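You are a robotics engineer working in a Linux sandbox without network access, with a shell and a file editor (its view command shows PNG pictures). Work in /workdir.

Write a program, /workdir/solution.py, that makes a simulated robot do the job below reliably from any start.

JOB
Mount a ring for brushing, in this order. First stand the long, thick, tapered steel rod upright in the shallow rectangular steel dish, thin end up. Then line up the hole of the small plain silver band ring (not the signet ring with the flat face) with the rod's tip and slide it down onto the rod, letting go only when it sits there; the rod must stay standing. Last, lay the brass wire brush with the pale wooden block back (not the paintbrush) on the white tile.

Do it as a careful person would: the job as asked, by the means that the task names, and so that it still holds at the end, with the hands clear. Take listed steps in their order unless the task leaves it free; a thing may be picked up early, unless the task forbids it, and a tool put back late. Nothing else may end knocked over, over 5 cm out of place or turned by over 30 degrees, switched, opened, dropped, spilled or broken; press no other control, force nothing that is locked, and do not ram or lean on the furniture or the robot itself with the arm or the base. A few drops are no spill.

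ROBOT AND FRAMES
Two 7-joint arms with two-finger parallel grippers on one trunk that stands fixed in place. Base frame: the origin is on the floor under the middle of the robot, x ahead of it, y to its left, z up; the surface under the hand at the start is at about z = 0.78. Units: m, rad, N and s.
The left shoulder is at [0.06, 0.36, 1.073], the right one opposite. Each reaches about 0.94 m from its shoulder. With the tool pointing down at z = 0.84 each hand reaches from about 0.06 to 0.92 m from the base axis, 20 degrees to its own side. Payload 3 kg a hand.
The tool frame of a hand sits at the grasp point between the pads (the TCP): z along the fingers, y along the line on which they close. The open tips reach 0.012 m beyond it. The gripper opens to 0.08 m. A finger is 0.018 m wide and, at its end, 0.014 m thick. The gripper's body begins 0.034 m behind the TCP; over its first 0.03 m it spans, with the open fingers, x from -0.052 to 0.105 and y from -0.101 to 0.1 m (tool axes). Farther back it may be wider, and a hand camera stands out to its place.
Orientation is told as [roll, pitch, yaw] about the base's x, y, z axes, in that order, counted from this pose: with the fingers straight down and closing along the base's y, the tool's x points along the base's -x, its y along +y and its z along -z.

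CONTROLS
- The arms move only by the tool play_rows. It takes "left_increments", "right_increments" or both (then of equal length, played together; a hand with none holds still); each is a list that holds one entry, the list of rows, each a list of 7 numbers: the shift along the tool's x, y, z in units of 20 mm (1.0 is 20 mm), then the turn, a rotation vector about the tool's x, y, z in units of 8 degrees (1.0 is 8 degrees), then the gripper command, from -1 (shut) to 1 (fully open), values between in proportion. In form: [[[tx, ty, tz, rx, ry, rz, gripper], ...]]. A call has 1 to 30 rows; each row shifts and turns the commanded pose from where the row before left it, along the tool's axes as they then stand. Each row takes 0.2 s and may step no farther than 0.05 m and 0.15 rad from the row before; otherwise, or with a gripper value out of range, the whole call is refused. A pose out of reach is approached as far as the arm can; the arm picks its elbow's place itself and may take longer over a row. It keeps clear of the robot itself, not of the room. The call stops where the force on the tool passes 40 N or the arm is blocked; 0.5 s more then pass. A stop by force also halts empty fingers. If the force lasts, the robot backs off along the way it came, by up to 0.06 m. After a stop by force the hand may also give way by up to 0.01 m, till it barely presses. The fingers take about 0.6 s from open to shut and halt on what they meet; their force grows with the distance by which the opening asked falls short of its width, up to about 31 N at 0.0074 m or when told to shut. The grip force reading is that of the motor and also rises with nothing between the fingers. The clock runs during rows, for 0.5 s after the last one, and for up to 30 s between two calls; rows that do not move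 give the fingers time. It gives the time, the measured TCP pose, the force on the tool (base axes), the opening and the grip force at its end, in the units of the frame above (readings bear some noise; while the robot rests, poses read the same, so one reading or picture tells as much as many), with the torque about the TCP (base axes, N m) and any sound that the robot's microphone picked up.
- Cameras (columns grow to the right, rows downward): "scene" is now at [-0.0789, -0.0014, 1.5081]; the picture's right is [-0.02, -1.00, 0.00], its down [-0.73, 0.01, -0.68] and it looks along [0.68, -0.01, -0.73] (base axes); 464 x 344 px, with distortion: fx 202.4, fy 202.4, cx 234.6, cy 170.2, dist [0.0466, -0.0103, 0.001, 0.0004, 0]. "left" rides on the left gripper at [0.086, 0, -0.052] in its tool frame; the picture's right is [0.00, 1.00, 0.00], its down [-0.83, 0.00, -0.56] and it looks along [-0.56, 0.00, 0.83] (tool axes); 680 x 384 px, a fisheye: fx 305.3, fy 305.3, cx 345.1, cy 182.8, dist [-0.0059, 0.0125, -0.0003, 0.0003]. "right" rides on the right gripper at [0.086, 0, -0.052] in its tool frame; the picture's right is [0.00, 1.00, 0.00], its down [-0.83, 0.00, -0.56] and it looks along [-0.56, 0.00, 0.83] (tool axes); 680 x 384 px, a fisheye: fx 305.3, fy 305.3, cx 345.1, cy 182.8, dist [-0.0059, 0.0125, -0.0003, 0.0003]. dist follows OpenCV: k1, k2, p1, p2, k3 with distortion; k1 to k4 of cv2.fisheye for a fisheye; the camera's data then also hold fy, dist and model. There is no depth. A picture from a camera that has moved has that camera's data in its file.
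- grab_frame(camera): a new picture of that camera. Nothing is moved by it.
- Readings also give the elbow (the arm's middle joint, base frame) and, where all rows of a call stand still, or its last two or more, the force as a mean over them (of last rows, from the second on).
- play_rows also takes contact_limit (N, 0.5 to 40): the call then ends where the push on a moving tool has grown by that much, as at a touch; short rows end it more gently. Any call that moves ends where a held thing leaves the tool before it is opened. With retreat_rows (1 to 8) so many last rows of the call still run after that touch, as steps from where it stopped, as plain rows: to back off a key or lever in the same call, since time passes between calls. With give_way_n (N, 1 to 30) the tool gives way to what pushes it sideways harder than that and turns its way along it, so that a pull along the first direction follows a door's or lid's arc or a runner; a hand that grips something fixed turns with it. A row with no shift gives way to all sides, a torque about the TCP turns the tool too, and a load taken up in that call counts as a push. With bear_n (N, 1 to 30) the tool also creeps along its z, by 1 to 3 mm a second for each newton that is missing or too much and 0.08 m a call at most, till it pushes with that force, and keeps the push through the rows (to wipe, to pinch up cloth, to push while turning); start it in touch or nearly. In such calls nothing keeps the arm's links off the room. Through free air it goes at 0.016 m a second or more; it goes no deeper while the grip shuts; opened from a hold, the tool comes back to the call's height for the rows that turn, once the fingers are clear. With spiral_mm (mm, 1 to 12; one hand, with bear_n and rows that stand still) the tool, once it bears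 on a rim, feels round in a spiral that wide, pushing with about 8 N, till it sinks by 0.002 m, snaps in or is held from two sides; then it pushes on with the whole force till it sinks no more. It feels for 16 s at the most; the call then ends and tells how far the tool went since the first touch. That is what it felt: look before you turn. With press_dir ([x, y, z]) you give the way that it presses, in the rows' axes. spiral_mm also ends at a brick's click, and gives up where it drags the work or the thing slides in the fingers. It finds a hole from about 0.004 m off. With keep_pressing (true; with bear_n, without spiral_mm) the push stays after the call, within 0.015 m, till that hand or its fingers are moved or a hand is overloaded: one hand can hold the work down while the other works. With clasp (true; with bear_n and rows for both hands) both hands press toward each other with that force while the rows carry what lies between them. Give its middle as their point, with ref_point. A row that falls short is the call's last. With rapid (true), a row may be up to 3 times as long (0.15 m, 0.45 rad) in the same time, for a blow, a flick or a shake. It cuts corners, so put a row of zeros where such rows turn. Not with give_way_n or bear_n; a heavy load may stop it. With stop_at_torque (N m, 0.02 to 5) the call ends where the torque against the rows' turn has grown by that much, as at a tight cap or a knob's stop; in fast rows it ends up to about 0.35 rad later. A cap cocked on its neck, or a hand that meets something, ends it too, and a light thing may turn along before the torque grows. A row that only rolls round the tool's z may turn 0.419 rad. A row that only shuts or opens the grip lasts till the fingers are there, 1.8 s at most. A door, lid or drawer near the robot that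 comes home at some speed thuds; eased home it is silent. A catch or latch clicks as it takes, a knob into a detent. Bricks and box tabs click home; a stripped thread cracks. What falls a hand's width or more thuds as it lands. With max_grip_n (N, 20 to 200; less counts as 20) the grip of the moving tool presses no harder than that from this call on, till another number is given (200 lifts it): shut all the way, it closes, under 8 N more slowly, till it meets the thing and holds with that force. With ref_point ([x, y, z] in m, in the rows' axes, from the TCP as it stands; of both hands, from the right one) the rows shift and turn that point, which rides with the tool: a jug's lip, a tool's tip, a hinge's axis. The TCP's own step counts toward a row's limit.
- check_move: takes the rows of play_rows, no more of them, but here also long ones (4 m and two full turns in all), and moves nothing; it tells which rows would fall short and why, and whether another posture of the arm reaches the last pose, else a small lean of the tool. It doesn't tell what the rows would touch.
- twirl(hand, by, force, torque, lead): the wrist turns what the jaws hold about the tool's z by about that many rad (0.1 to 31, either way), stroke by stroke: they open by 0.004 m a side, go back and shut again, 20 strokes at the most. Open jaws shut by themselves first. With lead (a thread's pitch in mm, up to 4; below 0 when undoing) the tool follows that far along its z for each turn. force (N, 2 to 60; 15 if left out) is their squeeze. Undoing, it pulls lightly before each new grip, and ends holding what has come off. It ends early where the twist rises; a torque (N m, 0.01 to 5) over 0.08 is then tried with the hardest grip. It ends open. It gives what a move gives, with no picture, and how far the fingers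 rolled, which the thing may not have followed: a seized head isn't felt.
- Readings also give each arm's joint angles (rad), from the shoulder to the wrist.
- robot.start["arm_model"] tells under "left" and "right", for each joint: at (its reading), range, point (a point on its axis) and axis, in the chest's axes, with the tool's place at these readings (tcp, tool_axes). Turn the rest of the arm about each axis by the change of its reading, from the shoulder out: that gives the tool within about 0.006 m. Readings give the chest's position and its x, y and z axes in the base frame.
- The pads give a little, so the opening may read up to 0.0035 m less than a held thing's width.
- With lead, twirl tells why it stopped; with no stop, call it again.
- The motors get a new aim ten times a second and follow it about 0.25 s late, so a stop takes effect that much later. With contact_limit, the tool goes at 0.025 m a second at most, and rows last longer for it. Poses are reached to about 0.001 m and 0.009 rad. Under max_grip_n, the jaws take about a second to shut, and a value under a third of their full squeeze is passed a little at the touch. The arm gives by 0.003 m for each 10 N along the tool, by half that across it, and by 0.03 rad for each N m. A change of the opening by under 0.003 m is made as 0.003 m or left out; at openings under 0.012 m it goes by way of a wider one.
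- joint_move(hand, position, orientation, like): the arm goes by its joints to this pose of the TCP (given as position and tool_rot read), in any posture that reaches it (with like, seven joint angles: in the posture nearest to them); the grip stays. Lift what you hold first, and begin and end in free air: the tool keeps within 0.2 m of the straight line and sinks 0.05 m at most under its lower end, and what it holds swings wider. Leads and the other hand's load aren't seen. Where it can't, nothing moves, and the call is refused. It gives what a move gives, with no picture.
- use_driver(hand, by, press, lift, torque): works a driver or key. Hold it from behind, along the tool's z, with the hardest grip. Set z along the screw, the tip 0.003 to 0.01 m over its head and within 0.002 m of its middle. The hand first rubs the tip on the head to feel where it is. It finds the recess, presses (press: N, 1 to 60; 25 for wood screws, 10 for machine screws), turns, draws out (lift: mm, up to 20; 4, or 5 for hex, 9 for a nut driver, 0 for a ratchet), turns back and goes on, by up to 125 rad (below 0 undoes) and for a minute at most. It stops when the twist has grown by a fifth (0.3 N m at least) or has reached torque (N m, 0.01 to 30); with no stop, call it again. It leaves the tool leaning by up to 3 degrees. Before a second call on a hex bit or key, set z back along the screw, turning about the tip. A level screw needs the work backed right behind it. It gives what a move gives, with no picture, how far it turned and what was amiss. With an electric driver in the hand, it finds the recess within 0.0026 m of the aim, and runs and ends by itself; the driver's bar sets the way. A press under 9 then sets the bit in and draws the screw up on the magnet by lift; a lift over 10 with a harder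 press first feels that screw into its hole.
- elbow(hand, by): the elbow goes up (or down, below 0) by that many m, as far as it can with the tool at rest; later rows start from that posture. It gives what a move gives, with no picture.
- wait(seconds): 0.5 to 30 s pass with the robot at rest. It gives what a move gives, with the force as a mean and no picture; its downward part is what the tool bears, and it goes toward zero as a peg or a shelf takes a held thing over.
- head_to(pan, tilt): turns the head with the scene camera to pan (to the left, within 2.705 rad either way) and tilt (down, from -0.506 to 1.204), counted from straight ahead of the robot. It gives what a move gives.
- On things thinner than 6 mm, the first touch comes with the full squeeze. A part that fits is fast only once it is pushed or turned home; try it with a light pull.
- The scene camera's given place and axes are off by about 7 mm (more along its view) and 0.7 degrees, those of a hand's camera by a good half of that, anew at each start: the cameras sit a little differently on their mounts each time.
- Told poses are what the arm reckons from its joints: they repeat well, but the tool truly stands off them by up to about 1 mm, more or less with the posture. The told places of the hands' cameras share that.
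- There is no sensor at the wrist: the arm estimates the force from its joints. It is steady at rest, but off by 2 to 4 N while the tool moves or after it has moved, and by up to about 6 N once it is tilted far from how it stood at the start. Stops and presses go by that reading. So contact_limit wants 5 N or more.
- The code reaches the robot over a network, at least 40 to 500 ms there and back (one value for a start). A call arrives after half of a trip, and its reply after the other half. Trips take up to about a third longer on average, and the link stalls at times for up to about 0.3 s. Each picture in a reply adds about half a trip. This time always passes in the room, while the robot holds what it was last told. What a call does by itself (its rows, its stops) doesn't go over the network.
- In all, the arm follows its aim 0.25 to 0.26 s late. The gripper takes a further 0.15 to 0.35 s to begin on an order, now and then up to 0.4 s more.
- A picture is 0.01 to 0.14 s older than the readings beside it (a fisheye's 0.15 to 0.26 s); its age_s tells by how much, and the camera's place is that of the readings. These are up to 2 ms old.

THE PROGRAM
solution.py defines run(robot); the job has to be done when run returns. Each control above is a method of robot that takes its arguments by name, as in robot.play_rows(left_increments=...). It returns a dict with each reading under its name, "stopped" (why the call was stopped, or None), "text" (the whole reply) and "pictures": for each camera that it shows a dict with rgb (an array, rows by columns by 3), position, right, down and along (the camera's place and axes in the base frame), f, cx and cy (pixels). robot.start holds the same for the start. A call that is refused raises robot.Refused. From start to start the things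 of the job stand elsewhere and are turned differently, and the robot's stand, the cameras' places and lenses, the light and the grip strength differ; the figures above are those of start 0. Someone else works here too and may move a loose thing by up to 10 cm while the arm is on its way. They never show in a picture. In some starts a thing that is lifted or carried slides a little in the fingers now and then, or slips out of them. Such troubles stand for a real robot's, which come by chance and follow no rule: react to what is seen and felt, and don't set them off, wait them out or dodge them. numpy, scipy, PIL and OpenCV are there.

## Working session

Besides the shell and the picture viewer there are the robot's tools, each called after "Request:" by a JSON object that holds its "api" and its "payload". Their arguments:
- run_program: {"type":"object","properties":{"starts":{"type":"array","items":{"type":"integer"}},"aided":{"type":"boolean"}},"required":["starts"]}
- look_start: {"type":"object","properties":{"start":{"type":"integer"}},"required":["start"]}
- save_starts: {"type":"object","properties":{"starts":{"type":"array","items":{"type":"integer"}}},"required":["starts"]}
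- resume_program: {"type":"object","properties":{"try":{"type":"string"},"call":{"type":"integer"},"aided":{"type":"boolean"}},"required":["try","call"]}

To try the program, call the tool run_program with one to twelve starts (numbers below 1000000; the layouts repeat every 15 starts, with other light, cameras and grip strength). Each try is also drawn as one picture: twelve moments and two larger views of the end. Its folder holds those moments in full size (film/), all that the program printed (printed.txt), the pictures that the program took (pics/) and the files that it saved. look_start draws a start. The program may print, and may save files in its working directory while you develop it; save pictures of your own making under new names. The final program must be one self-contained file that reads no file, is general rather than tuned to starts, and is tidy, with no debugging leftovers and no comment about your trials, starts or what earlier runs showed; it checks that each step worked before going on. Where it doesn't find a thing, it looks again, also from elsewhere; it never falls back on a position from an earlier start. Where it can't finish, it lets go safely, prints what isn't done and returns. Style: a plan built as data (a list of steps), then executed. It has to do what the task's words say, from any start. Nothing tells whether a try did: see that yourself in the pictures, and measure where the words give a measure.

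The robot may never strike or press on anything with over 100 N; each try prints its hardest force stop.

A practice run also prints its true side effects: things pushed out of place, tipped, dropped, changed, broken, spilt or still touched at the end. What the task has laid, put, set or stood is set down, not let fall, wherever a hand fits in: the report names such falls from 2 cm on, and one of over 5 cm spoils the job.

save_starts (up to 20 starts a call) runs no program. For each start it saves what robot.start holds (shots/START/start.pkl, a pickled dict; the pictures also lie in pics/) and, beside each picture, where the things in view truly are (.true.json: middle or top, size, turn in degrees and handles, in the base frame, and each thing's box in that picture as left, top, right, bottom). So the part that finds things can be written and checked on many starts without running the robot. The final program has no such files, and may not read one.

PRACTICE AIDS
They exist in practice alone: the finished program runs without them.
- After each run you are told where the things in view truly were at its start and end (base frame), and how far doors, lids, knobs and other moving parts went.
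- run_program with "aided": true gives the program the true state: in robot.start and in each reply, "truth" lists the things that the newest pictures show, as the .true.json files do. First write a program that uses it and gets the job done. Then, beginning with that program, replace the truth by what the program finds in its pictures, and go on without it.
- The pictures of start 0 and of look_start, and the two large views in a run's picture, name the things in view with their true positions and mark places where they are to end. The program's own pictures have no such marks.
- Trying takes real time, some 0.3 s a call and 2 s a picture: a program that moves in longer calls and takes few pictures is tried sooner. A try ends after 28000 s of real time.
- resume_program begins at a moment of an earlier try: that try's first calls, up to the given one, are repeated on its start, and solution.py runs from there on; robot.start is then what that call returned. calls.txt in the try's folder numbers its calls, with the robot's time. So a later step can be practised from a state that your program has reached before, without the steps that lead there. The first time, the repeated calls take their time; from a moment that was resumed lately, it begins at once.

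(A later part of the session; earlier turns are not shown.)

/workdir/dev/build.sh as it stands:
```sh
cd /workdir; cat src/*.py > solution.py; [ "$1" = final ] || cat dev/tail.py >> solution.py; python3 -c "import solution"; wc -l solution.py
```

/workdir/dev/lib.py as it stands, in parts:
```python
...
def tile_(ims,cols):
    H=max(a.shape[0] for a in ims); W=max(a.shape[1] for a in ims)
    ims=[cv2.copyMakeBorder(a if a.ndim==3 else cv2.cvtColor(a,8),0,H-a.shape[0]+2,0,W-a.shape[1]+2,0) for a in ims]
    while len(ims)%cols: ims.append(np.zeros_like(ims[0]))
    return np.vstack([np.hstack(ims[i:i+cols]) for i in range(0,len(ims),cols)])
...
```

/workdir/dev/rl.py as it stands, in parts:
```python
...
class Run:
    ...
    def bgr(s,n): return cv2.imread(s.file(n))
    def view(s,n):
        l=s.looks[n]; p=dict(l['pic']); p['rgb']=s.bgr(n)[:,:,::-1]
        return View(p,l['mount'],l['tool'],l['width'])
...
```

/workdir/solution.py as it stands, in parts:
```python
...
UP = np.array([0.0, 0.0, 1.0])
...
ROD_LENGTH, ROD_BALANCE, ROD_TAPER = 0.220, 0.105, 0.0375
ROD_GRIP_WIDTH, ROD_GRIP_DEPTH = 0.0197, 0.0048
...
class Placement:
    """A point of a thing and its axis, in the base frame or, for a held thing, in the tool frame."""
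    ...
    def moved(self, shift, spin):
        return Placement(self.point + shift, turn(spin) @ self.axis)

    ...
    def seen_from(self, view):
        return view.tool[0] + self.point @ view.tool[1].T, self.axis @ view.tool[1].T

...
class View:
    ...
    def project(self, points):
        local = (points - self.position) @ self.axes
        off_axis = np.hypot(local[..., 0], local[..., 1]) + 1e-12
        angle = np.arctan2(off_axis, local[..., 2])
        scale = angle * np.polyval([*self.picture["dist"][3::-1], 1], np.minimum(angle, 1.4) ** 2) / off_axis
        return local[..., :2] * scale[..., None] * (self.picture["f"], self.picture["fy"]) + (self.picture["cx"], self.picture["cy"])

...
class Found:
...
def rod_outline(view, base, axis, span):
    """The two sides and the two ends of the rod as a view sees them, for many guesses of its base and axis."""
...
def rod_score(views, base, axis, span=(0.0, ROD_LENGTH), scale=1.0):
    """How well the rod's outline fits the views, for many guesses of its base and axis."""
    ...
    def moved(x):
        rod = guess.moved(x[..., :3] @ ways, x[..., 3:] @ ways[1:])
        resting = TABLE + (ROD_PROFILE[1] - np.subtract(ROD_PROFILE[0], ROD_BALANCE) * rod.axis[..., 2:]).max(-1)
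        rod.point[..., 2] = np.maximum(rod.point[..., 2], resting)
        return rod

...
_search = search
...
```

```bash
cd /workdir; cat dev/tail.py; cat dev/off.py; cat runs/026_start83/log.txt | cut -c1-220 | head -150
```

```text
# ===== development logging =====
import sys as _sys, pickle as _pickle, time as _time, functools as _ft, traceback as _tb
_LOG = {'looks': [], 'calls': [], 'truth': {}}
np.set_printoptions(precision=4, suppress=True, linewidth=200)
def _name(x):
    for k, v in list(globals().items()):
        if v is x and k.isupper(): return k.lower()
        if isinstance(v, list) and k.isupper():
            for i, u in enumerate(v):
                if u is x: return '%s%d' % (k.lower(), i)
    return 'tile'
def _fmt(x):
    if isinstance(x, Found): return 'Found(%s yaw%.1f s%.2f)' % (x.place, np.degrees(x.yaw), x.score)
    if isinstance(x, Placement): return 'Placement(%s %s)' % (x.point * 1000, x.axis)
    if isinstance(x, Route): return 'Route(%s m%.2f d%s az%.0f q%s)' % (x.hand.side, x.merit, None if x.detail is None else np.round(x.detail, 2), np.degrees(bearing(x.poses[0][1][:, 2] + x.poses[0][1][:, 0] * 0.01)), x.posture.round(2))
    if isinstance(x, (tuple, list)): return '(' + ', '.join(_fmt(v) for v in x) + ')'
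    if isinstance(x, Shape): return _name(x)
    if isinstance(x, (float, np.floating)): return '%.3f' % x
    return str(x)[:80]
def _wrap(name):
    f = globals().get(name)
    if f is None: return
    @_ft.wraps(f)
    def g(*a, **k):
        t = _time.time(); r = f(*a, **k)
        def ids(v):
            if isinstance(v, View): return ('V', v.n)
            if isinstance(v, list) and v and isinstance(v[0], View): return ('VS', [u.n for u in v])
            if isinstance(v, (Placement, Found)): return (type(v).__name__, {k: x for k, x in v.__dict__.items() if k != 'shape'})
            if isinstance(v, Shape): return ('Shape', _name(v))
            if isinstance(v, tuple): return tuple(ids(u) for u in v)
            return v if isinstance(v, (np.ndarray, float, int, np.floating, type(None))) else None
        _LOG['calls'].append((name, [ids(v) for v in a], ids(r)))
        print('  ', name, _fmt(a[0]) if isinstance(a[0], Shape) else '', '->', _fmt(r), '%.1fs' % (_time.time() - t)); return r
    globals()[name] = g
for _n in ('locate', 'find_lying_rod', 'fit_lying_rod', 'fit_held_rod', 'fit_standing_rod', 'fit_held_ring', 'find_tile', 'calibrate', 'ring_on_rod', 'find_standing_rod', 'find_fallen_ring', 'find_brush', 'fit_tip', 'fit_loose_ring'): _wrap(_n)
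_choose = Job.choose
def _c(self, *a, **k):
    r = _choose(self, *a, **k); print('   choose', _fmt(r)); return r
class _Spy:
    def __init__(s, r): s._r = r; s.start = r.start; s.Refused = r.Refused; s.n = 0; s.clock = 0
    def __getattr__(s, name):
        def call(**k):
            s.n += 1
            try: r = getattr(s._r, name)(**k)
            except s._r.Refused as e: print('  REFUSED', s.n, name, str(e)[:200]); s.n -= 1; raise
            if name == 'joint_move' and r[k['hand'] + '_gripper_width'] < 0.045: print('    jm', s.n, np.array(k['position']), '%.1fs' % (r['clock'] - s.clock))
            if name == 'wait' and _HOME: print('    home', (_HOME[0] - r[_HOME[1] + '_position']) * 1000)
            s.last = r; s.clock = r.get('clock', s.clock)
            if r.get('stopped'): print('  STOP call', s.n, name, r['stopped'][:90], [(r[h + '_position'], r[h + '_contact_force'], r[h + '_gripper_width']) for h in SIDES if h + '_increments' in k or k.get('hand') == h])
            return r
        return call
_search = search
def search(*a, **k):
    r = _search(*a, **k)
    if _tb.extract_stack()[-2].name.startswith('fit_held'): print('     score %.2f' % r[1], r[0])
    return r
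_settle = Hand.settle_up
def _s(self, reply, *a, **k):
    aim = self.aim
    try: return _settle(self, reply, *a, **k)
    except Setback as e:
        print('  SETBACK call', self.robot.n, self.side, e, 'aim', aim[0], 'pose', self.pose[0], self.joints, 'w', self.width, reply['text'][:200].replace('\n', ' ')); raise
Hand.settle_up = _s
_go = Job.go
def _g(self, route):
    if route is not None and _tb.extract_stack()[-2].name != 'view_from': print('   go', _fmt(route), 'clock', route.hand.robot.clock)
    try: return _go(self, route)
    except Setback as e: print('   go failed:', e); raise
Job.go = _g
_look = Hand.look
_NAMES = {'ring mandrel': 'rod', 'plain band ring': 'ring', 'steel dish': 'dish', 'brass wire brush': 'brush', 'white tile': 'tile'}
def _l(self):
    v = _look(self); v.n = len(_LOG['looks']); tr = self.robot.last.get('truth') or []
    tr = {_NAMES[t['name']]: t for t in tr if t['name'] in _NAMES}
    who = [f.name for f in _tb.extract_stack()[:-1] if not f.name.startswith('<') and f.name != 'look_from'][-1]
    pic = {k: x for k, x in v.picture.items() if k != 'rgb'}
    _LOG['looks'].append(dict(side=self.side, pic=pic, call=self.robot.n, tool=self.pose, width=self.width, truth=tr, who=who, mount=self.mount))
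    if who != 'view_from': print('  look', v.n, 'call', self.robot.n, who, self.pose[0], 'w', self.width, {k: (t.get('centre'), t.get('tilt'), t['yaw']) for k, t in tr.items() if k in who})
    return v
Hand.look = _l
_home = Hand.home_in; _HOME = []
def _h(self, *a):
    _HOME[:] = a[0], self.side
    try: _home(self, *a)
    finally: _HOME.clear()
    if self.robot.start.get('truth'):
        tr = {t['name']: t for t in self.robot.grab_frame(camera=self.side)['truth']}
        r, m = tr.get('plain band ring'), tr.get('ring mandrel')
        if r and m: print('  ALIGN', (np.array(r['centre']) - m['centre'])[:2] * 1000, 'tilt', r.get('tilt'), 'resid', (a[0] - self.pose[0]) * 1000)
Hand.home_in = _h
_run = run
def run(robot):
    out = _sys.stdout; _sys.stdout = open('log.txt', 'w', buffering=1); spy = _Spy(robot)
    try: _run(spy)
    except Exception: _tb.print_exc(file=_sys.stdout); _tb.print_exc(file=out)
    finally:
        print('END clock', spy.clock); _pickle.dump(_LOG, open('log.pkl', 'wb')); _sys.stdout = out
        print(''.join(l for l in open('log.txt') if not l.startswith(' '))[-700:])
import sys; sys.path.insert(0,'/workdir/dev')
from rl import *
class R: start=pickle.load(open('/workdir/shots/1/start.pkl','rb'))
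def surveys(r):
    ids=r.by('view_from'); out=[[ids[0]]]
    for a,b in zip(ids,ids[1:]):
        if b!=a+1 or (r.looks[a]['side']=='left' and r.looks[b]['side']=='right'): out.append([])
        out[-1].append(b)
    return out
def truth(r,ids):
    t={}
    for i in ids: t.update(r.looks[i]['truth'])
    return t
def job_at(r,ids,tip=None):
    j=Job(R); j.tip=tip; vs=[r.view(i) for i in ids]; take_stock(j,vs); return j,vs
def all_surveys(pattern='01[5-9]_start*'):
    out=[(f's{s}',(lambda s=s: survey_(s)[0])) for s in sorted(SURV)]
    for d in sorted(glob.glob('/workdir/runs/'+pattern)):
        if not os.path.exists(d+'/log.pkl'): continue
        r=Run(d)
        for ids in surveys(r)[:3]:
            if len(ids)>=9: out.append((f"{os.path.basename(d).replace('start','')}:{ids[0]}",(lambda r=r,ids=ids:[r.view(i) for i in ids])))
    return out
   calibrate  -> True 7.3s
   locate dish -> Found([ 0.6527 -0.3093  0.798 ] yaw40.7 s1.18) 3.9s
   fit_lying_rod  -> (Placement([662.3735 -97.1484 789.8174] [-0.461   0.8866 -0.0375]), 0.416) 1.4s
   fit_lying_rod  -> (Placement([656.5106 -88.7131 789.8174] [ 0.5038 -0.863  -0.0375]), 0.567) 1.4s
   fit_lying_rod  -> (Placement([ 719.6701 -294.9798  789.8174] [ 0.7582  0.6509 -0.0375]), 0.231) 1.4s
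   fit_lying_rod  -> (Placement([ 726.7215 -288.8501  789.8174] [-0.7204 -0.6925 -0.0375]), 0.280) 1.3s
   find_lying_rod  -> Placement([656.5106 -88.7131 789.8174] [ 0.5038 -0.863  -0.0375]) 11.2s
   locate ring -> Found([0.2297 0.2172 0.792 ] yaw85.6 s0.93) 1.2s
   find_tile  -> Found([0.299  0.1456 0.786 ] yaw3.5 s1.00) 0.5s
   go Route(right m-0.31 d[0.2 0. ] az120 q[ 0.23  0.52  0.18  1.76  0.14  0.9  -1.81]) clock 92.9
  look 18 call 95 take_lying_rod [ 0.657  -0.0896  0.9147] w 0.0799 {'rod': ([0.66, -0.092, 0.789], 9, 121.0)}
  look 19 call 99 take_lying_rod [ 0.657  -0.0896  0.8294] w 0.0343 {'rod': ([0.66, -0.092, 0.789], 9, 121.0)}
   fit_lying_rod  -> (Placement([656.5105 -88.7132 789.8174] [ 0.5095 -0.8597 -0.0375]), 0.381) 0.2s
   go Route(right m-0.54 d5.59 az140 q[ 0.03  0.81  0.18  1.51 -0.01  0.93 -2.28]) clock 137.3
    jm 104 [ 0.6961 -0.1562  0.8192] 1.7s
    jm 105 [ 0.7345 -0.2218  0.8184] 1.1s
  look 20 call 110 tip_up_rod [ 0.6944 -0.1878  0.9063] w 0.0198 {'rod': ([0.699, -0.191, 0.906], 57, 141.0)}
   locate dish -> Found([ 0.653  -0.3091  0.798 ] yaw40.7 s1.26) 0.1s
     score 0.71 [ 0.0016  0.0019 -0.006   0.005 ]
   fit_held_rod  -> Placement([1.5323 1.5714 5.894 ] [ 0.9876  0.0066 -0.1568]) 0.2s
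  STOP call 112 play_rows stopped in row 18 (right hand): the force on the tool changed by as much as was asked; the [([0.6489, -0.3042, 0.8943], [1.4, -1.6, -3.2], 0.0195)]
  look 21 call 114 stand_rod [ 0.6491 -0.3042  0.8945] w 0.0195 {'rod': ([0.653, -0.307, 0.894], 90, -110.0)}
     score 0.47 [ 0.0054  0.0014 -0.1504 -0.0068]
   fit_held_rod  -> Placement([-1.8426  1.1328  9.8244] [ 0.9999 -0.0052 -0.0131]) 0.2s
  STOP call 117 play_rows stopped in row 20 (right hand): the force on the tool changed by as much as was asked; the [([0.646, -0.3006, 0.8935], [0.0, 0.7, -4.0], 0.0195)]
  look 22 call 119 stand_rod [ 0.6462 -0.3006  0.8937] w 0.0195 {'rod': ([0.65, -0.304, 0.894], 98, -40.0)}
     score 0.48 [ 0.0049  0.0015 -0.1044 -0.0011]
   fit_held_rod  -> Placement([-1.9053  1.1778  9.5404] [ 0.9983  0.0005 -0.0591]) 0.2s
  STOP call 122 play_rows stopped in row 20 (right hand): the force on the tool changed by as much as was asked; the [([0.6467, -0.3026, 0.8939], [0.9, -0.2, -3.5], 0.0195)]
  look 23 call 124 stand_rod [ 0.6469 -0.3026  0.8942] w 0.0195 {'rod': ([0.651, -0.306, 0.895], 96, -41.0)}
     score 0.71 [0.0023 0.0018 0.002  0.0059]
   fit_held_rod  -> Placement([-2.3044  1.4115  7.2103] [ 0.9863  0.0075 -0.1648]) 0.2s
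  STOP call 127 play_rows stopped in row 20 (right hand): the force on the tool changed by as much as was asked; the [([0.6484, -0.3034, 0.8941], [2.1, -0.2, -3.4], 0.0195)]
  look 24 call 129 stand_rod [ 0.6485 -0.3034  0.8944] w 0.0195 {'rod': ([0.652, -0.306, 0.894], 90, -148.0)}
     score 0.49 [ 0.0049  0.0015 -0.1172 -0.0018]
   fit_held_rod  -> Placement([-1.9078  1.1822  9.5022] [ 0.9989 -0.0002 -0.0463]) 0.2s
Could not stand the rod in the dish: the rod does not stay upright in the fingers
   go Route(right m-0.25 dNone az120 q[ 0.44  0.61 -0.06  1.76  0.32  0.81 -1.94]) clock 180.5
    jm 132 [ 0.6498 -0.2502  0.9292] 1.6s
    jm 133 [ 0.6522 -0.1969  0.9292] 1.6s
    jm 134 [ 0.6546 -0.1435  0.9292] 1.6s
    jm 135 [ 0.657  -0.0902  0.9292] 1.4s
  STOP call 138 play_rows stopped in row 30 (right hand): the force on the tool changed by as much as was asked; the [([0.6577, -0.0901, 0.7941], [-0.3, -0.2, -3.9], 0.0195)]
   locate dish -> Found([ 0.6526 -0.3092  0.798 ] yaw40.7 s1.17) 2.0s
   fit_standing_rod  -> ([ 0.6336 -0.0587  1.0048], 0.181) 1.9s
   find_standing_rod  -> None 2.2s
   fit_lying_rod  -> (Placement([659.767  -95.9136 789.8174] [-0.4559  0.8892 -0.0375]), 0.435) 0.7s
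   fit_lying_rod  -> (Placement([654.178  -86.8928 789.8174] [ 0.51   -0.8594 -0.0375]), 0.565) 0.6s
   fit_lying_rod  -> (Placement([ 720.3916 -297.2996  789.8174] [ 0.7758  0.6299 -0.0375]), 0.230) 0.6s
   fit_lying_rod  -> (Placement([ 727.9993 -293.0131  789.8174] [-0.7561 -0.6534 -0.0375]), 0.257) 0.6s
   find_lying_rod  -> Placement([654.178  -86.8928 789.8174] [ 0.51   -0.8594 -0.0375]) 5.9s
   locate ring -> Found([0.2298 0.2172 0.792 ] yaw-19.8 s0.99) 1.2s
   locate tile -> Found([0.2985 0.1457 0.786 ] yaw4.0 s1.03) 2.3s
   go Route(right m-0.31 d[0.2 0. ] az121 q[ 0.23  0.52  0.18  1.77  0.14  0.9  -1.81]) clock 300.3
  look 43 call 236 take_lying_rod [ 0.6547 -0.088   0.9146] w 0.0795 {'rod': ([0.658, -0.09, 0.79], 9, 121.0)}
  look 44 call 240 take_lying_rod [ 0.655  -0.088   0.8299] w 0.0337 {'rod': ([0.658, -0.09, 0.79], 9, 121.0)}
   fit_lying_rod  -> (Placement([653.8619 -87.0803 789.8174] [ 0.5097 -0.8595 -0.0375]), 0.371) 0.2s
   go Route(right m-0.59 d5.76 az150 q[-0.35  0.93  0.7   1.54 -0.53  1.01 -2.14]) clock 340.4
    jm 245 [ 0.6861 -0.1484  0.8189] 2.5s
    jm 246 [ 0.718  -0.2082  0.819 ] 1.2s
  look 45 call 251 tip_up_rod [ 0.6723 -0.1817  0.9059] w 0.0195 {'rod': ([0.68, -0.186, 0.901], 58, 151.0)}
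   locate dish -> Found([ 0.6533 -0.3088  0.798 ] yaw40.8 s1.24) 0.1s
     score 0.72 [ 0.0044  0.0017 -0.0036  0.0009]
   fit_held_rod  -> Placement([-1.87    1.8543  9.8195] [ 0.9871  0.0018 -0.1603]) 0.2s
  STOP call 253 play_rows stopped in row 21 (right hand): the force on the tool changed by as much as was asked; the [([0.6459, -0.3024, 0.8932], [0.5, 0.1, -2.6], 0.0195)]
  look 46 call 255 stand_rod [ 0.6461 -0.3025  0.8934] w 0.0195 {'rod': ([0.655, -0.307, 0.894], 91, -58.0)}
     score 0.79 [ 0.004   0.0014 -0.0078  0.0053]
   fit_held_rod  -> Placement([-1.9236  1.5912  9.4963] [ 0.9877  0.0062 -0.156 ]) 0.2s
  look 47 call 260 stand_rod [ 0.5678 -0.2574  0.893 ] w 0.0703 {'rod': ([0.655, -0.308, 0.894], 90, 13.0)}
  look 48 call 263 stand_rod [ 0.5406 -0.2422  0.9922] w 0.0703 {'rod': ([0.655, -0.308, 0.894], 90, 13.0)}
   locate dish -> Found([ 0.6522 -0.3084  0.798 ] yaw40.8 s1.15) 0.2s
   fit_standing_rod  -> ([ 0.6542 -0.3102  1.0029], 0.865) 0.2s
   go Route(right m-1.03 d0.78 az170 q[0.87 0.59 0.25 1.84 0.68 1.11 0.85]) clock 369.7
  look 49 call 272 take_ring [0.2297 0.2173 0.8464] w 0.0261 {'ring': ([0.229, 0.219, 0.786], 0, 80.0)}
   locate ring -> Found([0.2287 0.2182 0.792 ] yaw9.4 s1.31) 0.0s
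  look 50 call 275 take_ring [0.2285 0.2182 0.817 ] w 0.0261 {'ring': ([0.229, 0.219, 0.786], 0, 80.0)}
   locate ring -> Found([0.2284 0.2181 0.792 ] yaw5.5 s1.18) 0.0s
  SETBACK call 280 right the hand fell short of its aim aim [0.2284 0.2181 0.8416] pose [0.2283 0.2184 0.8402] [ 1.517  0.508 -0.204  2.028 -0.152  0.611  1.635] w 0.0155 clock: 397.2 left_position: [0.2999, 0.6002, 1.15
Could not slide the ring onto the rod: the hand fell short of its aim
   go Route(right m-0.18 dNone az170 q[ 1.25  0.62 -0.18  1.8   0.91  1.22  0.71]) clock 397.2
    jm 281 [0.2284 0.2182 0.8484] 1.8s
    jm 282 [0.2286 0.2182 0.8565] 1.5s
  STOP call 285 play_rows stopped in row 29 (right hand): the force on the tool changed by as much as was asked; the [([0.2265, 0.2191, 0.7967], [1.0, -2.0, -2.7], 0.0155)]
   locate dish -> Found([ 0.6531 -0.3094  0.798 ] yaw40.7 s1.13) 1.7s
   fit_standing_rod  -> ([ 0.6533 -0.3094  1.0043], 0.779) 1.8s
   find_standing_rod  -> [ 0.6533 -0.3094  1.0043] 2.2s
   ring_on_rod  -> 0.016 0.0s
   locate ring -> Found([0.2276 0.2173 0.792 ] yaw-17.6 s1.02) 1.0s
   locate tile -> Found([0.2983 0.1457 0.786 ] yaw4.0 s1.03) 2.0s
   go Route(right m-1.06 d0.78 az170 q[ 1.28  0.58 -0.21  1.82  0.91  1.24  0.73]) clock 517.5
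  look 69 call 384 take_ring [0.2273 0.2171 0.847 ] w 0.0254 {'ring': ([0.227, 0.219, 0.786], 0, 80.0)}
   locate ring -> Found([0.2266 0.2185 0.792 ] yaw38.4 s1.28) 0.0s
  look 70 call 387 take_ring [0.2264 0.2184 0.817 ] w 0.0254 {'ring': ([0.227, 0.219, 0.786], 0, 80.0)}
   locate ring -> Found([0.2263 0.2183 0.792 ] yaw-7.4 s1.13) 0.0s
   go Route(right m-2.33 d5.06 az-70 q[ 0.59  0.41 -0.12  2.21 -0.97  0.93 -0.67]) clock 554.1
    jm 393 [0.2738 0.1555 0.8517] 1.2s
    jm 394 [0.3209 0.0934 0.8517] 1.2s
    jm 395 [0.368  0.0312 0.8517] 1.2s
    jm 396 [ 0.415  -0.031   0.8517] 1.2s
    jm 397 [ 0.4621 -0.0931  0.8517] 1.2s
    jm 398 [ 0.5091 -0.1553  0.8517] 1.2s
    jm 399 [ 0.5562 -0.2174  0.8517] 1.2s
  look 71 call 403 line_up_ring [ 0.5797 -0.2834  1.0345] w 0.0155 {'ring': ([0.579, -0.283, 1.024], 1, -174.0)}
  look 72 call 406 line_up_ring [ 0.6274 -0.2393  1.0348] w 0.0155 {'ring': ([0.627, -0.239, 1.025], 1, -174.0)}
  look 73 call 409 line_up_ring [ 0.6922 -0.2422  1.0342] w 0.0155 {'ring': ([0.692, -0.242, 1.024], 1, -174.0)}
   fit_standing_rod  -> ([ 0.6531 -0.3094  1.004 ], 0.688) 0.3s
   fit_held_ring  -> Placement([-7.3095  1.8241  6.9057] [ 0.6984 -0.0014 -0.7157]) 0.8s
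    home [ 0.4693 -0.1563 -0.6435]
    home [ 0.4693 -0.1563 -0.7435]
    home [ 0.1693 -0.1563 -0.6435]
  ALIGN [0. 0.] tilt 1 resid [ 0.1693 -0.1563 -0.6435]
  STOP call 421 play_rows stopped in row 26 (right hand): the force on the tool changed by as much as was asked; the [([0.6549, -0.3085, 0.9902], [1.6, -1.2, -0.8], 0.0155)]
  look 74 call 425 mount_ring [ 0.6344 -0.2526  0.9903] w 0.0455 {'ring': ([0.654, -0.309, 0.979], 1, -174.0)}
  look 75 call 428 mount_ring [ 0.6268 -0.2337  1.0498] w 0.0455 {'ring': ([0.654, -0.309, 0.979], 1, -174.0)}
   fit_standing_rod  -> ([ 0.6529 -0.3093  1.0041], 0.686) 0.2s
   ring_on_rod  -> 0.642 0.0s
END clock 607.3
```

```bash
cd /workdir; cat dev/scen_tip.py; cat dev/rl.py; cat dev/ed.py; cat dev/py; ls dev
```

```text
# ----- practice scenario: let the ring fall on its side on purpose -----
_drops = [0]
def _truth(hand, name):
    for side in ('scene', hand.side):
        for t in hand.robot.grab_frame(camera=side).get('truth') or []:
            if t['name'] == name: return t['centre'], t.get('tilt'), t['yaw']
_mount = mount_ring
def mount_ring(job):
    _drops[0] += 1
    if _drops[0] > 1: return _mount(job)
    hand = job.route.hand
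    azimuth = bearing(hand.aim[1][:, 0])
    hand.move(hand.aim[0] + 0.02 * UP, leaning(azimuth, job.route.detail - 1.05))
    hand.shift(-0.03 * UP)
    hand.grip(0.04); hand.shift(0.04 * UP); hand.robot.wait(seconds=2)
    print('Dropped ring', hand.pose[0], _truth(hand, 'plain band ring'))
    raise Setback('practice drop')
WORK[1].actions = (take_ring, mount_ring)
del PLAN[4]
BRUSHES = BRUSHES_ON_TILE = []
MOST_SETBACKS = 5
import sys; sys.path.insert(0,'/workdir/dev')
from lib import *
import os
np.set_printoptions(precision=4,suppress=True,linewidth=200)
class Run:
    def __init__(s,d):
        s.d=d if d.startswith('/') else '/workdir/runs/'+d
        s.L=pickle.load(open(s.d+'/log.pkl','rb')); s.looks=s.L['looks']; s.calls=s.L['calls']
        s.files={}
        for f in glob.glob(s.d+'/pics/*_left.json')+glob.glob(s.d+'/pics/*_right.json'):
            s.files.setdefault(tuple(np.round(json.load(open(f))['position'],4)),[]).append(f[:-4]+'png')
    def file(s,n):
        key=tuple(np.round(s.looks[n]['pic']['position'],4))
        fs=sorted(s.files[key],key=lambda f:int(os.path.basename(f).split('_')[0]))
        k=sum(tuple(np.round(l['pic']['position'],4))==key for l in s.looks[:n])
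        return fs[min(k,len(fs)-1)]
    def bgr(s,n): return cv2.imread(s.file(n))
    def view(s,n):
        l=s.looks[n]; p=dict(l['pic']); p['rgb']=s.bgr(n)[:,:,::-1]
        return View(p,l['mount'],l['tool'],l['width'])
    def by(s,who): return [i for i,l in enumerate(s.looks) if l['who']==who]
if __name__=='__main__':
    out,cols,scale=sys.argv[1],int(sys.argv[2]),float(sys.argv[3]); ims=[]
    for a in sys.argv[4:]:
        d,ns=a.split(':'); r=Run(d)
        for n in ns.split(','):
            im=cv2.resize(r.bgr(int(n)),None,fx=scale,fy=scale,interpolation=cv2.INTER_AREA); cv2.putText(im,n,(3,14),0,0.5,(0,255,255),1); ims.append(im)
    cv2.imwrite(out,tile_(ims,cols))
def edit(p,*pairs):
    s=open(p).read()
    for a,b in pairs:
        assert s.count(a)==1,(p,a,s.count(a))
        s=s.replace(a,b)
    open(p,'w').write(s)
def between(p,a,b):
    s=open(p).read(); i=s.index(a); return s[i:s.index(b,i)]
A,B,C,D,E,F,G,J=('/workdir/src/'+n+'.py' for n in 'a_head b_view c_height d_find e_fit f_arm g_hand h_job'.split())
#!/bin/sh
cd /workdir; PYTHONPATH=/workdir/dev:$PYTHONPATH exec python3 "$@"
base.py
build.sh
cam.py
ed.py
edge.py
head.py
kin.py
lg.sh
lib.py
mont.py
moved.py
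off.py
py
rl.py
scen_mix.py
scen_ring.py
scen_rod.py
scen_tip.py
sidev.py
sm.sh
t_drop.py
t_find.py
t_level.py
t_path.py
t_plan.py
t_prop.py
t_ring.py
t_ring2.py
t_ringmap.py
t_side.py
t_side2.py
tail.py
verdict.py
zring.py
```

```bash
cd /workdir; sh dev/build.sh; dev/py dev/rl.py /tmp/o.png 2 1 026_start83:20,21,23,24; ls runs | tr '\n' ' '
```

```text
1526 solution.py
002_start0 003_start0 004_start0 005_start0 005_start1 006_start4 007_start4 008_start12 008_start4 008_start7 009_start7 010_start7 011_start15 012_start16 012_start17 012_start18 012_start19 012_start20 012_start21 012_start22 012_start23 012_start24 012_start25 012_start26 012_start29 013_start16 014_start0 014_start16 014_start4 015_start30 015_start31 015_start4 015_start7 016_start32 016_start33 016_start35 016_start36 016_start38 016_start39 016_start40 016_start41 017_start38 017_start40 017_start41 017_start42 018_start43 018_start44 018_start45 018_start46 018_start47 019_start48 019_start49 019_start50 019_start51 020_start48 020_start49 020_start50 020_start51 021_start52 021_start53 021_start54 021_start55 022_start56 022_start57 022_start58 022_start59 023_start60 023_start61 023_start62 023_start63 024_start64 024_start65 024_start66 024_start67 024_start68 025_start69 025_start70 025_start71 025_start72 025_start73 026_start75 026_start76 026_start77 026_start83 
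```

View /tmp/o.png

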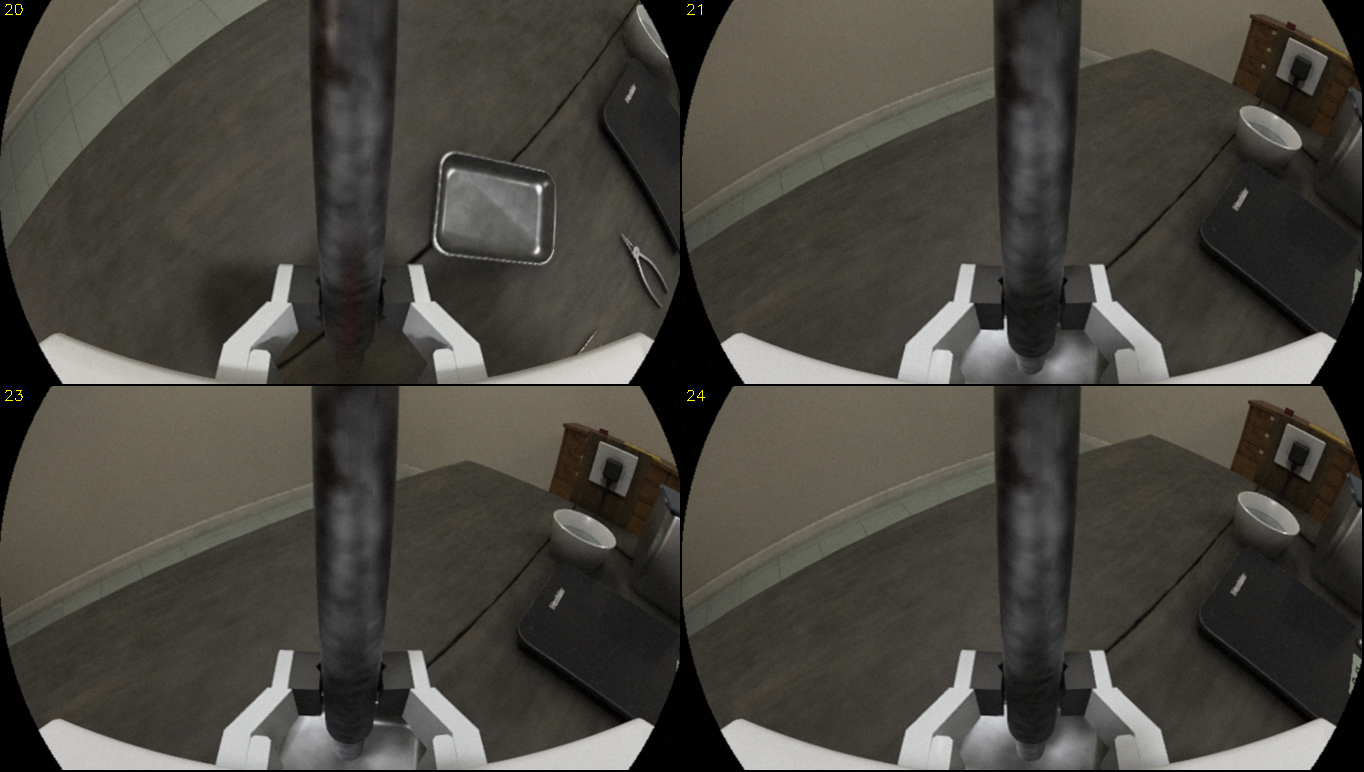

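```bash
cd /workdir; cat > dev/t_held.py <<'EOF'
from off import *
import solution as S
from multiprocessing import Pool
def variants(view, held, width):
    along, across = (ROD_GRIP_WIDTH - width) / (2 * ROD_TAPER), np.cross(held.axis, (0, 1, 0))
    between_pads = Placement(held.point + (ROD_GRIP_DEPTH * UP - held.point) @ held.axis * held.axis, held.axis)
    def guess(x):
        rod = between_pads.moved(x[..., :1] * across + x[..., 1:2] * (0, 1, 0), x[..., 2:3] * (0, 1, 0) + x[..., 3:] * across)
        return Placement(rod.point - along * rod.axis, rod.axis)
    def score(x):
        point, axis = guess(x).seen_from(view)
        doubt = 0.01 * ((x / [0.003, 0.001, 0.3, 0.02]) ** 2).sum(1) + 0.04 * np.tanh((x[:, 2] / 0.04) ** 2)
        return rod_score([view], point - ROD_BALANCE * axis, axis, (ROD_BALANCE + along, min(ROD_BALANCE + along + 0.085, ROD_LENGTH)), 1.5) - doubt
    se=S._search
    return [se(score, np.zeros(4), sp, 18, 400) for sp in ([0.004, 0.001, 0.25, 0.02],[0.005,0.002,0.02,0.02],[0.005,0.002,0.25,0.02],[0.005,0.002,0.6,0.02])]
def one(d):
    r=Run(d); out=[]
    for name,a,res in r.calls:
        if name!='fit_held_rod' or a[1] is None or a[1][0]!='Placement': continue
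        try: v=r.view(a[0][1])
        except Exception as e: continue
        held=Placement(a[1][1]['point'],a[1][1]['axis'])
        fits=variants(v,held,a[2])
        t=r.looks[a[0][1]]['truth'].get('rod')
        out.append((os.path.basename(d),a[0][1],fits,t and t.get('tilt')))
    return out
ds=[d for d in sorted(glob.glob('/workdir/runs/0[12]*')) if os.path.exists(d+'/log.pkl') and os.path.basename(d)>='018']
with Pool(4) as p: res=sum(p.map(one,ds),[])
pickle.dump(res,open('/tmp/held.pkl','wb'))
for d,n,fits,t in res:
    vals=[f[1] for f in fits]
    if max(vals)-vals[0]>0.02 or max(vals)-max(vals[1:3])>0.01 or abs(fits[int(np.argmax(vals))][0][2])>0.02:
        print(d,n,t,' | '.join('%.2f %.1f %.1f %.3f'%(f[1],f[0][0]*1e3,f[0][1]*1e3,f[0][2]) for f in fits))
print(len(res), np.percentile([max(f[1] for f in x[2]) for x in res],[0,5,50]))
best=np.array([max(x[2],key=lambda f:f[1])[0] for x in res]); print(best.mean(0),best.std(0),best.min(0),best.max(0))
EOF
nproc; time dev/py dev/t_held.py
```

```text
2
022_start56 58 150 0.53 8.1 1.3 -0.536 | 0.36 7.3 1.8 -0.017 | 0.44 1.0 -2.2 0.419 | 0.53 8.1 1.3 -0.536
022_start56 80 94 0.55 -0.2 -0.9 -0.097 | 0.63 -3.6 0.3 -0.009 | 0.55 -0.2 -0.8 -0.098 | 0.55 -0.2 -0.9 -0.097
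022_start56 81 89 0.67 -4.8 0.3 -0.023 | 0.67 -4.8 0.3 -0.022 | 0.67 -4.8 0.3 -0.022 | 0.54 0.1 -0.8 -0.086
022_start58 59 93 0.33 2.9 1.2 -0.436 | 0.35 3.7 1.2 -0.008 | 0.33 2.9 1.2 -0.434 | 0.33 2.9 1.2 -0.435
022_start58 60 92 0.33 2.2 1.3 -0.449 | 0.39 1.7 1.3 0.007 | 0.32 3.7 1.4 -0.416 | 0.32 3.7 1.4 -0.416
023_start61 20 57 0.75 1.3 1.0 0.004 | 0.75 1.3 1.0 0.004 | 0.75 1.3 1.0 0.004 | 0.76 1.3 1.0 0.005
024_start65 20 None 0.68 -0.3 -0.4 0.071 | 0.68 -0.7 -0.4 0.063 | 0.68 -0.3 -0.4 0.071 | 0.68 -0.3 -0.4 0.071
024_start65 21 None 0.63 0.2 -0.9 0.092 | 0.67 -4.4 -0.7 0.024 | 0.63 0.2 -0.9 0.092 | 0.63 0.2 -0.9 0.092
026_start83 21 90 0.47 5.4 1.4 -0.150 | 0.73 1.4 2.0 -0.003 | 0.73 1.4 2.0 -0.004 | 0.73 1.4 2.0 -0.003
026_start83 22 98 0.48 4.9 1.5 -0.104 | 0.72 1.2 2.0 -0.002 | 0.72 1.2 2.0 -0.003 | 0.72 1.1 2.0 -0.003
026_start83 24 90 0.49 4.9 1.5 -0.117 | 0.74 1.1 2.0 -0.009 | 0.74 1.1 2.0 -0.010 | 0.74 1.1 2.0 -0.008
63 [0.3536 0.5387 0.7155]
[ 0.001   0.0008 -0.0054 -0.0004] [0.0022 0.0008 0.0685 0.0052] [-0.0048 -0.0009 -0.5364 -0.0129] [0.0081 0.0021 0.0707 0.0121]
real	0m38.432s
user	1m5.324s
sys	0m2.398s
```

```bash
cd /workdir; grep -n -A2 "look 5[6-9] \|look 6[0-2] " runs/022_start58/log.txt | cut -c1-200; grep -n -A3 "look 2[0-2] " runs/024_start65/log.txt | cut -c1-200; dev/py dev/rl.py /tmp/o.png 2 1 022_start58:58,59 024_start65:20,21
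```

```text
45:  look 56 call 325 take_lying_rod [ 0.6699 -0.2954  0.9149] w 0.0798 {'rod': ([0.681, -0.309, 0.802], 80, 114.0)}
46:  look 57 call 329 take_lying_rod [ 0.6693 -0.2955  0.8293] w 0.0338 {'rod': ([0.681, -0.309, 0.802], 80, 114.0)}
47-   fit_lying_rod  -> (Placement([ 664.7392 -276.561   789.8174] [ 0.4059 -0.9132 -0.0375]), 0.376) 0.3s
48-   go Route(right m-0.60 d5.06 az110 q[ 0.15  0.92  0.08  1.31  0.12  0.93 -1.79]) clock 475.5
--
51:  look 58 call 341 stand_rod [ 0.7569 -0.1288  0.9212] w 0.0186 {'rod': ([0.758, -0.13, 0.94], 83, 111.0)}
52-   locate dish -> Found([ 0.657  -0.2052  0.798 ] yaw126.9 s1.12) 0.6s
53-     score 0.34 [ 0.0021  0.0014 -0.4866  0.0165]
--
56:  look 59 call 345 stand_rod [ 0.6575 -0.198   0.9244] w 0.0182 {'rod': ([0.653, -0.184, 0.935], 93, -73.0)}
57-     score 0.33 [ 0.0029  0.0012 -0.4357  0.016 ]
58-   fit_held_rod  -> Placement([-18.7458   1.0142   2.4878] [0.9626 0.0124 0.2707]) 0.6s
--
60:  look 60 call 350 stand_rod [ 0.6572 -0.1974  0.9138] w 0.0182 {'rod': ([0.653, -0.184, 0.925], 92, -73.0)}
61-     score 0.33 [ 0.0022  0.0013 -0.4488  0.0159]
62-   fit_held_rod  -> Placement([-18.781    1.1446   1.5703] [0.9589 0.0123 0.2834]) 1.0s
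23:  look 20 call 116 tip_up_rod [ 0.654  -0.1925  0.9058] w 0.0193 {}
24-   locate dish -> Found([ 0.6122 -0.3141  0.798 ] yaw112.2 s1.18) 0.2s
25-     score 0.68 [-0.0003 -0.0004  0.0706  0.0038]
26-   fit_held_rod  -> Placement([-5.2887  0.0479  5.4127] [ 0.9727 -0.001  -0.232 ]) 0.2s
--
28:  look 21 call 120 stand_rod [ 0.6091 -0.3114  0.8985] w 0.0191 {}
29-     score 0.63 [ 0.0002 -0.0009  0.0919  0.0044]
30-   fit_held_rod  -> Placement([-7.7615 -0.4335  6.6805] [ 0.9676 -0.0004 -0.2526]) 0.2s
31:  look 22 call 125 stand_rod [ 0.5397 -0.2535  0.8969] w 0.0701 {}
32-  look 23 call 128 stand_rod [ 0.5168 -0.2335  0.9975] w 0.0701 {}
33-   locate dish -> Found([ 0.6115 -0.3149  0.798 ] yaw112.5 s0.99) 0.2s
34-   fit_standing_rod  -> ([ 0.6124 -0.3137  1.0028], 0.810) 0.3s
```

View /tmp/o.png

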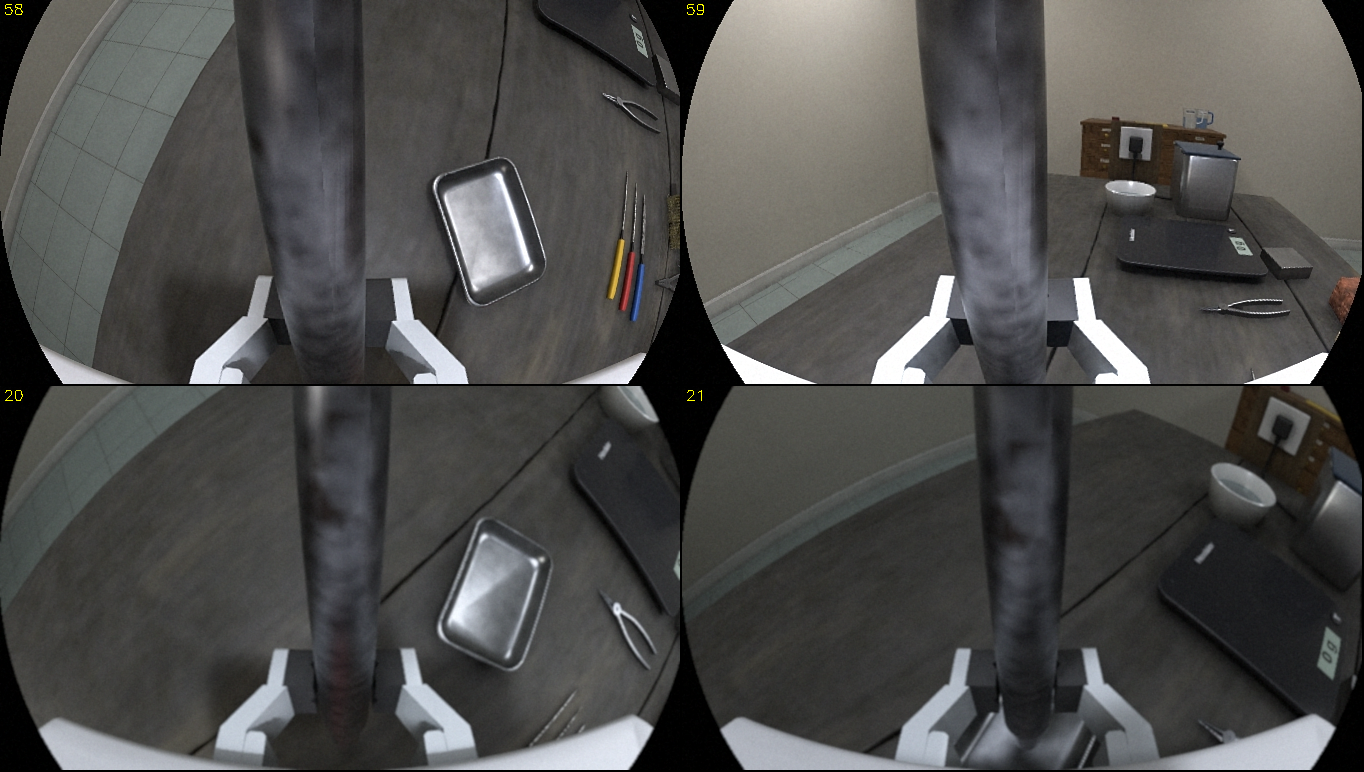

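```bash
cd /workdir; cat > dev/t_held2.py <<'EOF'
from off import *
import solution as S
def setup(view, held, width):
    along, across = (ROD_GRIP_WIDTH - width) / (2 * ROD_TAPER), np.cross(held.axis, (0, 1, 0))
    between_pads = Placement(held.point + (ROD_GRIP_DEPTH * UP - held.point) @ held.axis * held.axis, held.axis)
    def guess(x):
        rod = between_pads.moved(x[..., :1] * across + x[..., 1:2] * (0, 1, 0), x[..., 2:3] * (0, 1, 0) + x[..., 3:] * across)
        return Placement(rod.point - along * rod.axis, rod.axis)
    span=(ROD_BALANCE + along, min(ROD_BALANCE + along + 0.085, ROD_LENGTH))
    def score(x):
        point, axis = guess(x).seen_from(view)
        return rod_score([view], point - ROD_BALANCE * axis, axis, span, 1.5)
    return guess,score,span
ims=[]
for d,ns in (('022_start58',(58,59)),('022_start56',(58,)),('024_start65',(20,21)),('018_start47',None)):
    r=Run(d)
    for name,a,res in r.calls:
        if name!='fit_held_rod' or (ns and a[0][1] not in ns): continue
        v=r.view(a[0][1]); held=Placement(a[1][1]['point'],a[1][1]['axis']) if a[1] else None
        if held is None: print('no held',d); continue
        guess,score,span=setup(v,held,a[2])
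        fits=[S._search(score,np.array([0,0,c,0.]),[0.008,0.003,0.08,0.03],18,400) for c in np.arange(-0.75,0.5,0.15)]
        fits.sort(key=lambda f:-f[1])
        print(d,a[0][1],a[2],' | '.join('%.2f %.1f %.1f %.3f %.3f'%(f[1],f[0][0]*1e3,f[0][1]*1e3,f[0][2],f[0][3]) for f in fits[:5]))
        im=r.bgr(a[0][1]); p,ax=guess(fits[0][0][None]).seen_from(v)
        pts,_=rod_outline(v,p-ROD_BALANCE*ax,ax,span)
        for u in v.project(pts)[0]: cv2.circle(im,(int(u[0]),int(u[1])),1,(0,255,0),-1)
        ims.append(im)
cv2.imwrite('/tmp/o.png',tile_(ims[:6],2))
EOF
time dev/py dev/t_held2.py
```

```text
022_start58 58 0.0186 0.48 14.4 2.0 -0.378 0.008 | 0.48 14.4 2.0 -0.379 0.008 | 0.48 14.5 2.0 -0.379 0.008 | 0.47 14.2 2.3 -0.428 0.002 | 0.46 15.6 2.2 0.327 -0.024
022_start58 59 0.0182 0.63 51.1 3.8 0.117 -0.022 | 0.54 20.5 2.2 0.574 -0.022 | 0.50 31.0 3.0 -0.156 -0.011 | 0.50 30.6 3.0 -0.166 -0.010 | 0.49 25.1 2.5 -0.214 -0.002
022_start56 58 0.0203 0.69 8.4 1.4 -0.539 -0.008 | 0.69 8.3 1.4 -0.537 -0.008 | 0.69 8.2 1.4 -0.540 -0.009 | 0.62 12.6 -1.1 0.550 -0.015 | 0.60 10.3 -0.9 0.536 -0.027
024_start65 20 0.0193 0.57 24.0 -4.8 0.327 0.050 | 0.55 5.9 -0.0 0.456 0.007 | 0.53 9.9 -1.9 0.082 0.003 | 0.53 9.9 -1.9 0.082 0.003 | 0.53 9.9 -1.9 0.080 0.003
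024_start65 21 0.0191 0.68 0.2 -1.0 0.092 0.006 | 0.68 0.2 -0.9 0.092 0.006 | 0.57 21.9 -4.9 0.429 0.064 | 0.50 3.5 -0.4 0.440 0.011 | 0.48 48.6 -9.0 -0.241 -0.042
018_start47 21 0.019 0.78 -10.1 1.4 0.443 0.049 | 0.46 3.4 2.4 0.285 -0.013 | 0.43 22.3 0.5 0.723 -0.051 | 0.39 26.2 7.6 0.221 0.005 | 0.37 10.9 3.9 -0.117 0.086
018_start47 22 0.019 0.71 -10.9 1.2 0.425 0.052 | 0.43 13.4 -2.1 0.328 0.005 | 0.43 13.6 -2.1 0.330 0.005 | 0.43 10.5 -1.5 0.209 -0.021 | 0.43 10.5 -1.5 0.209 -0.021
real	0m15.777s
user	0m15.213s
sys	0m0.796s
```

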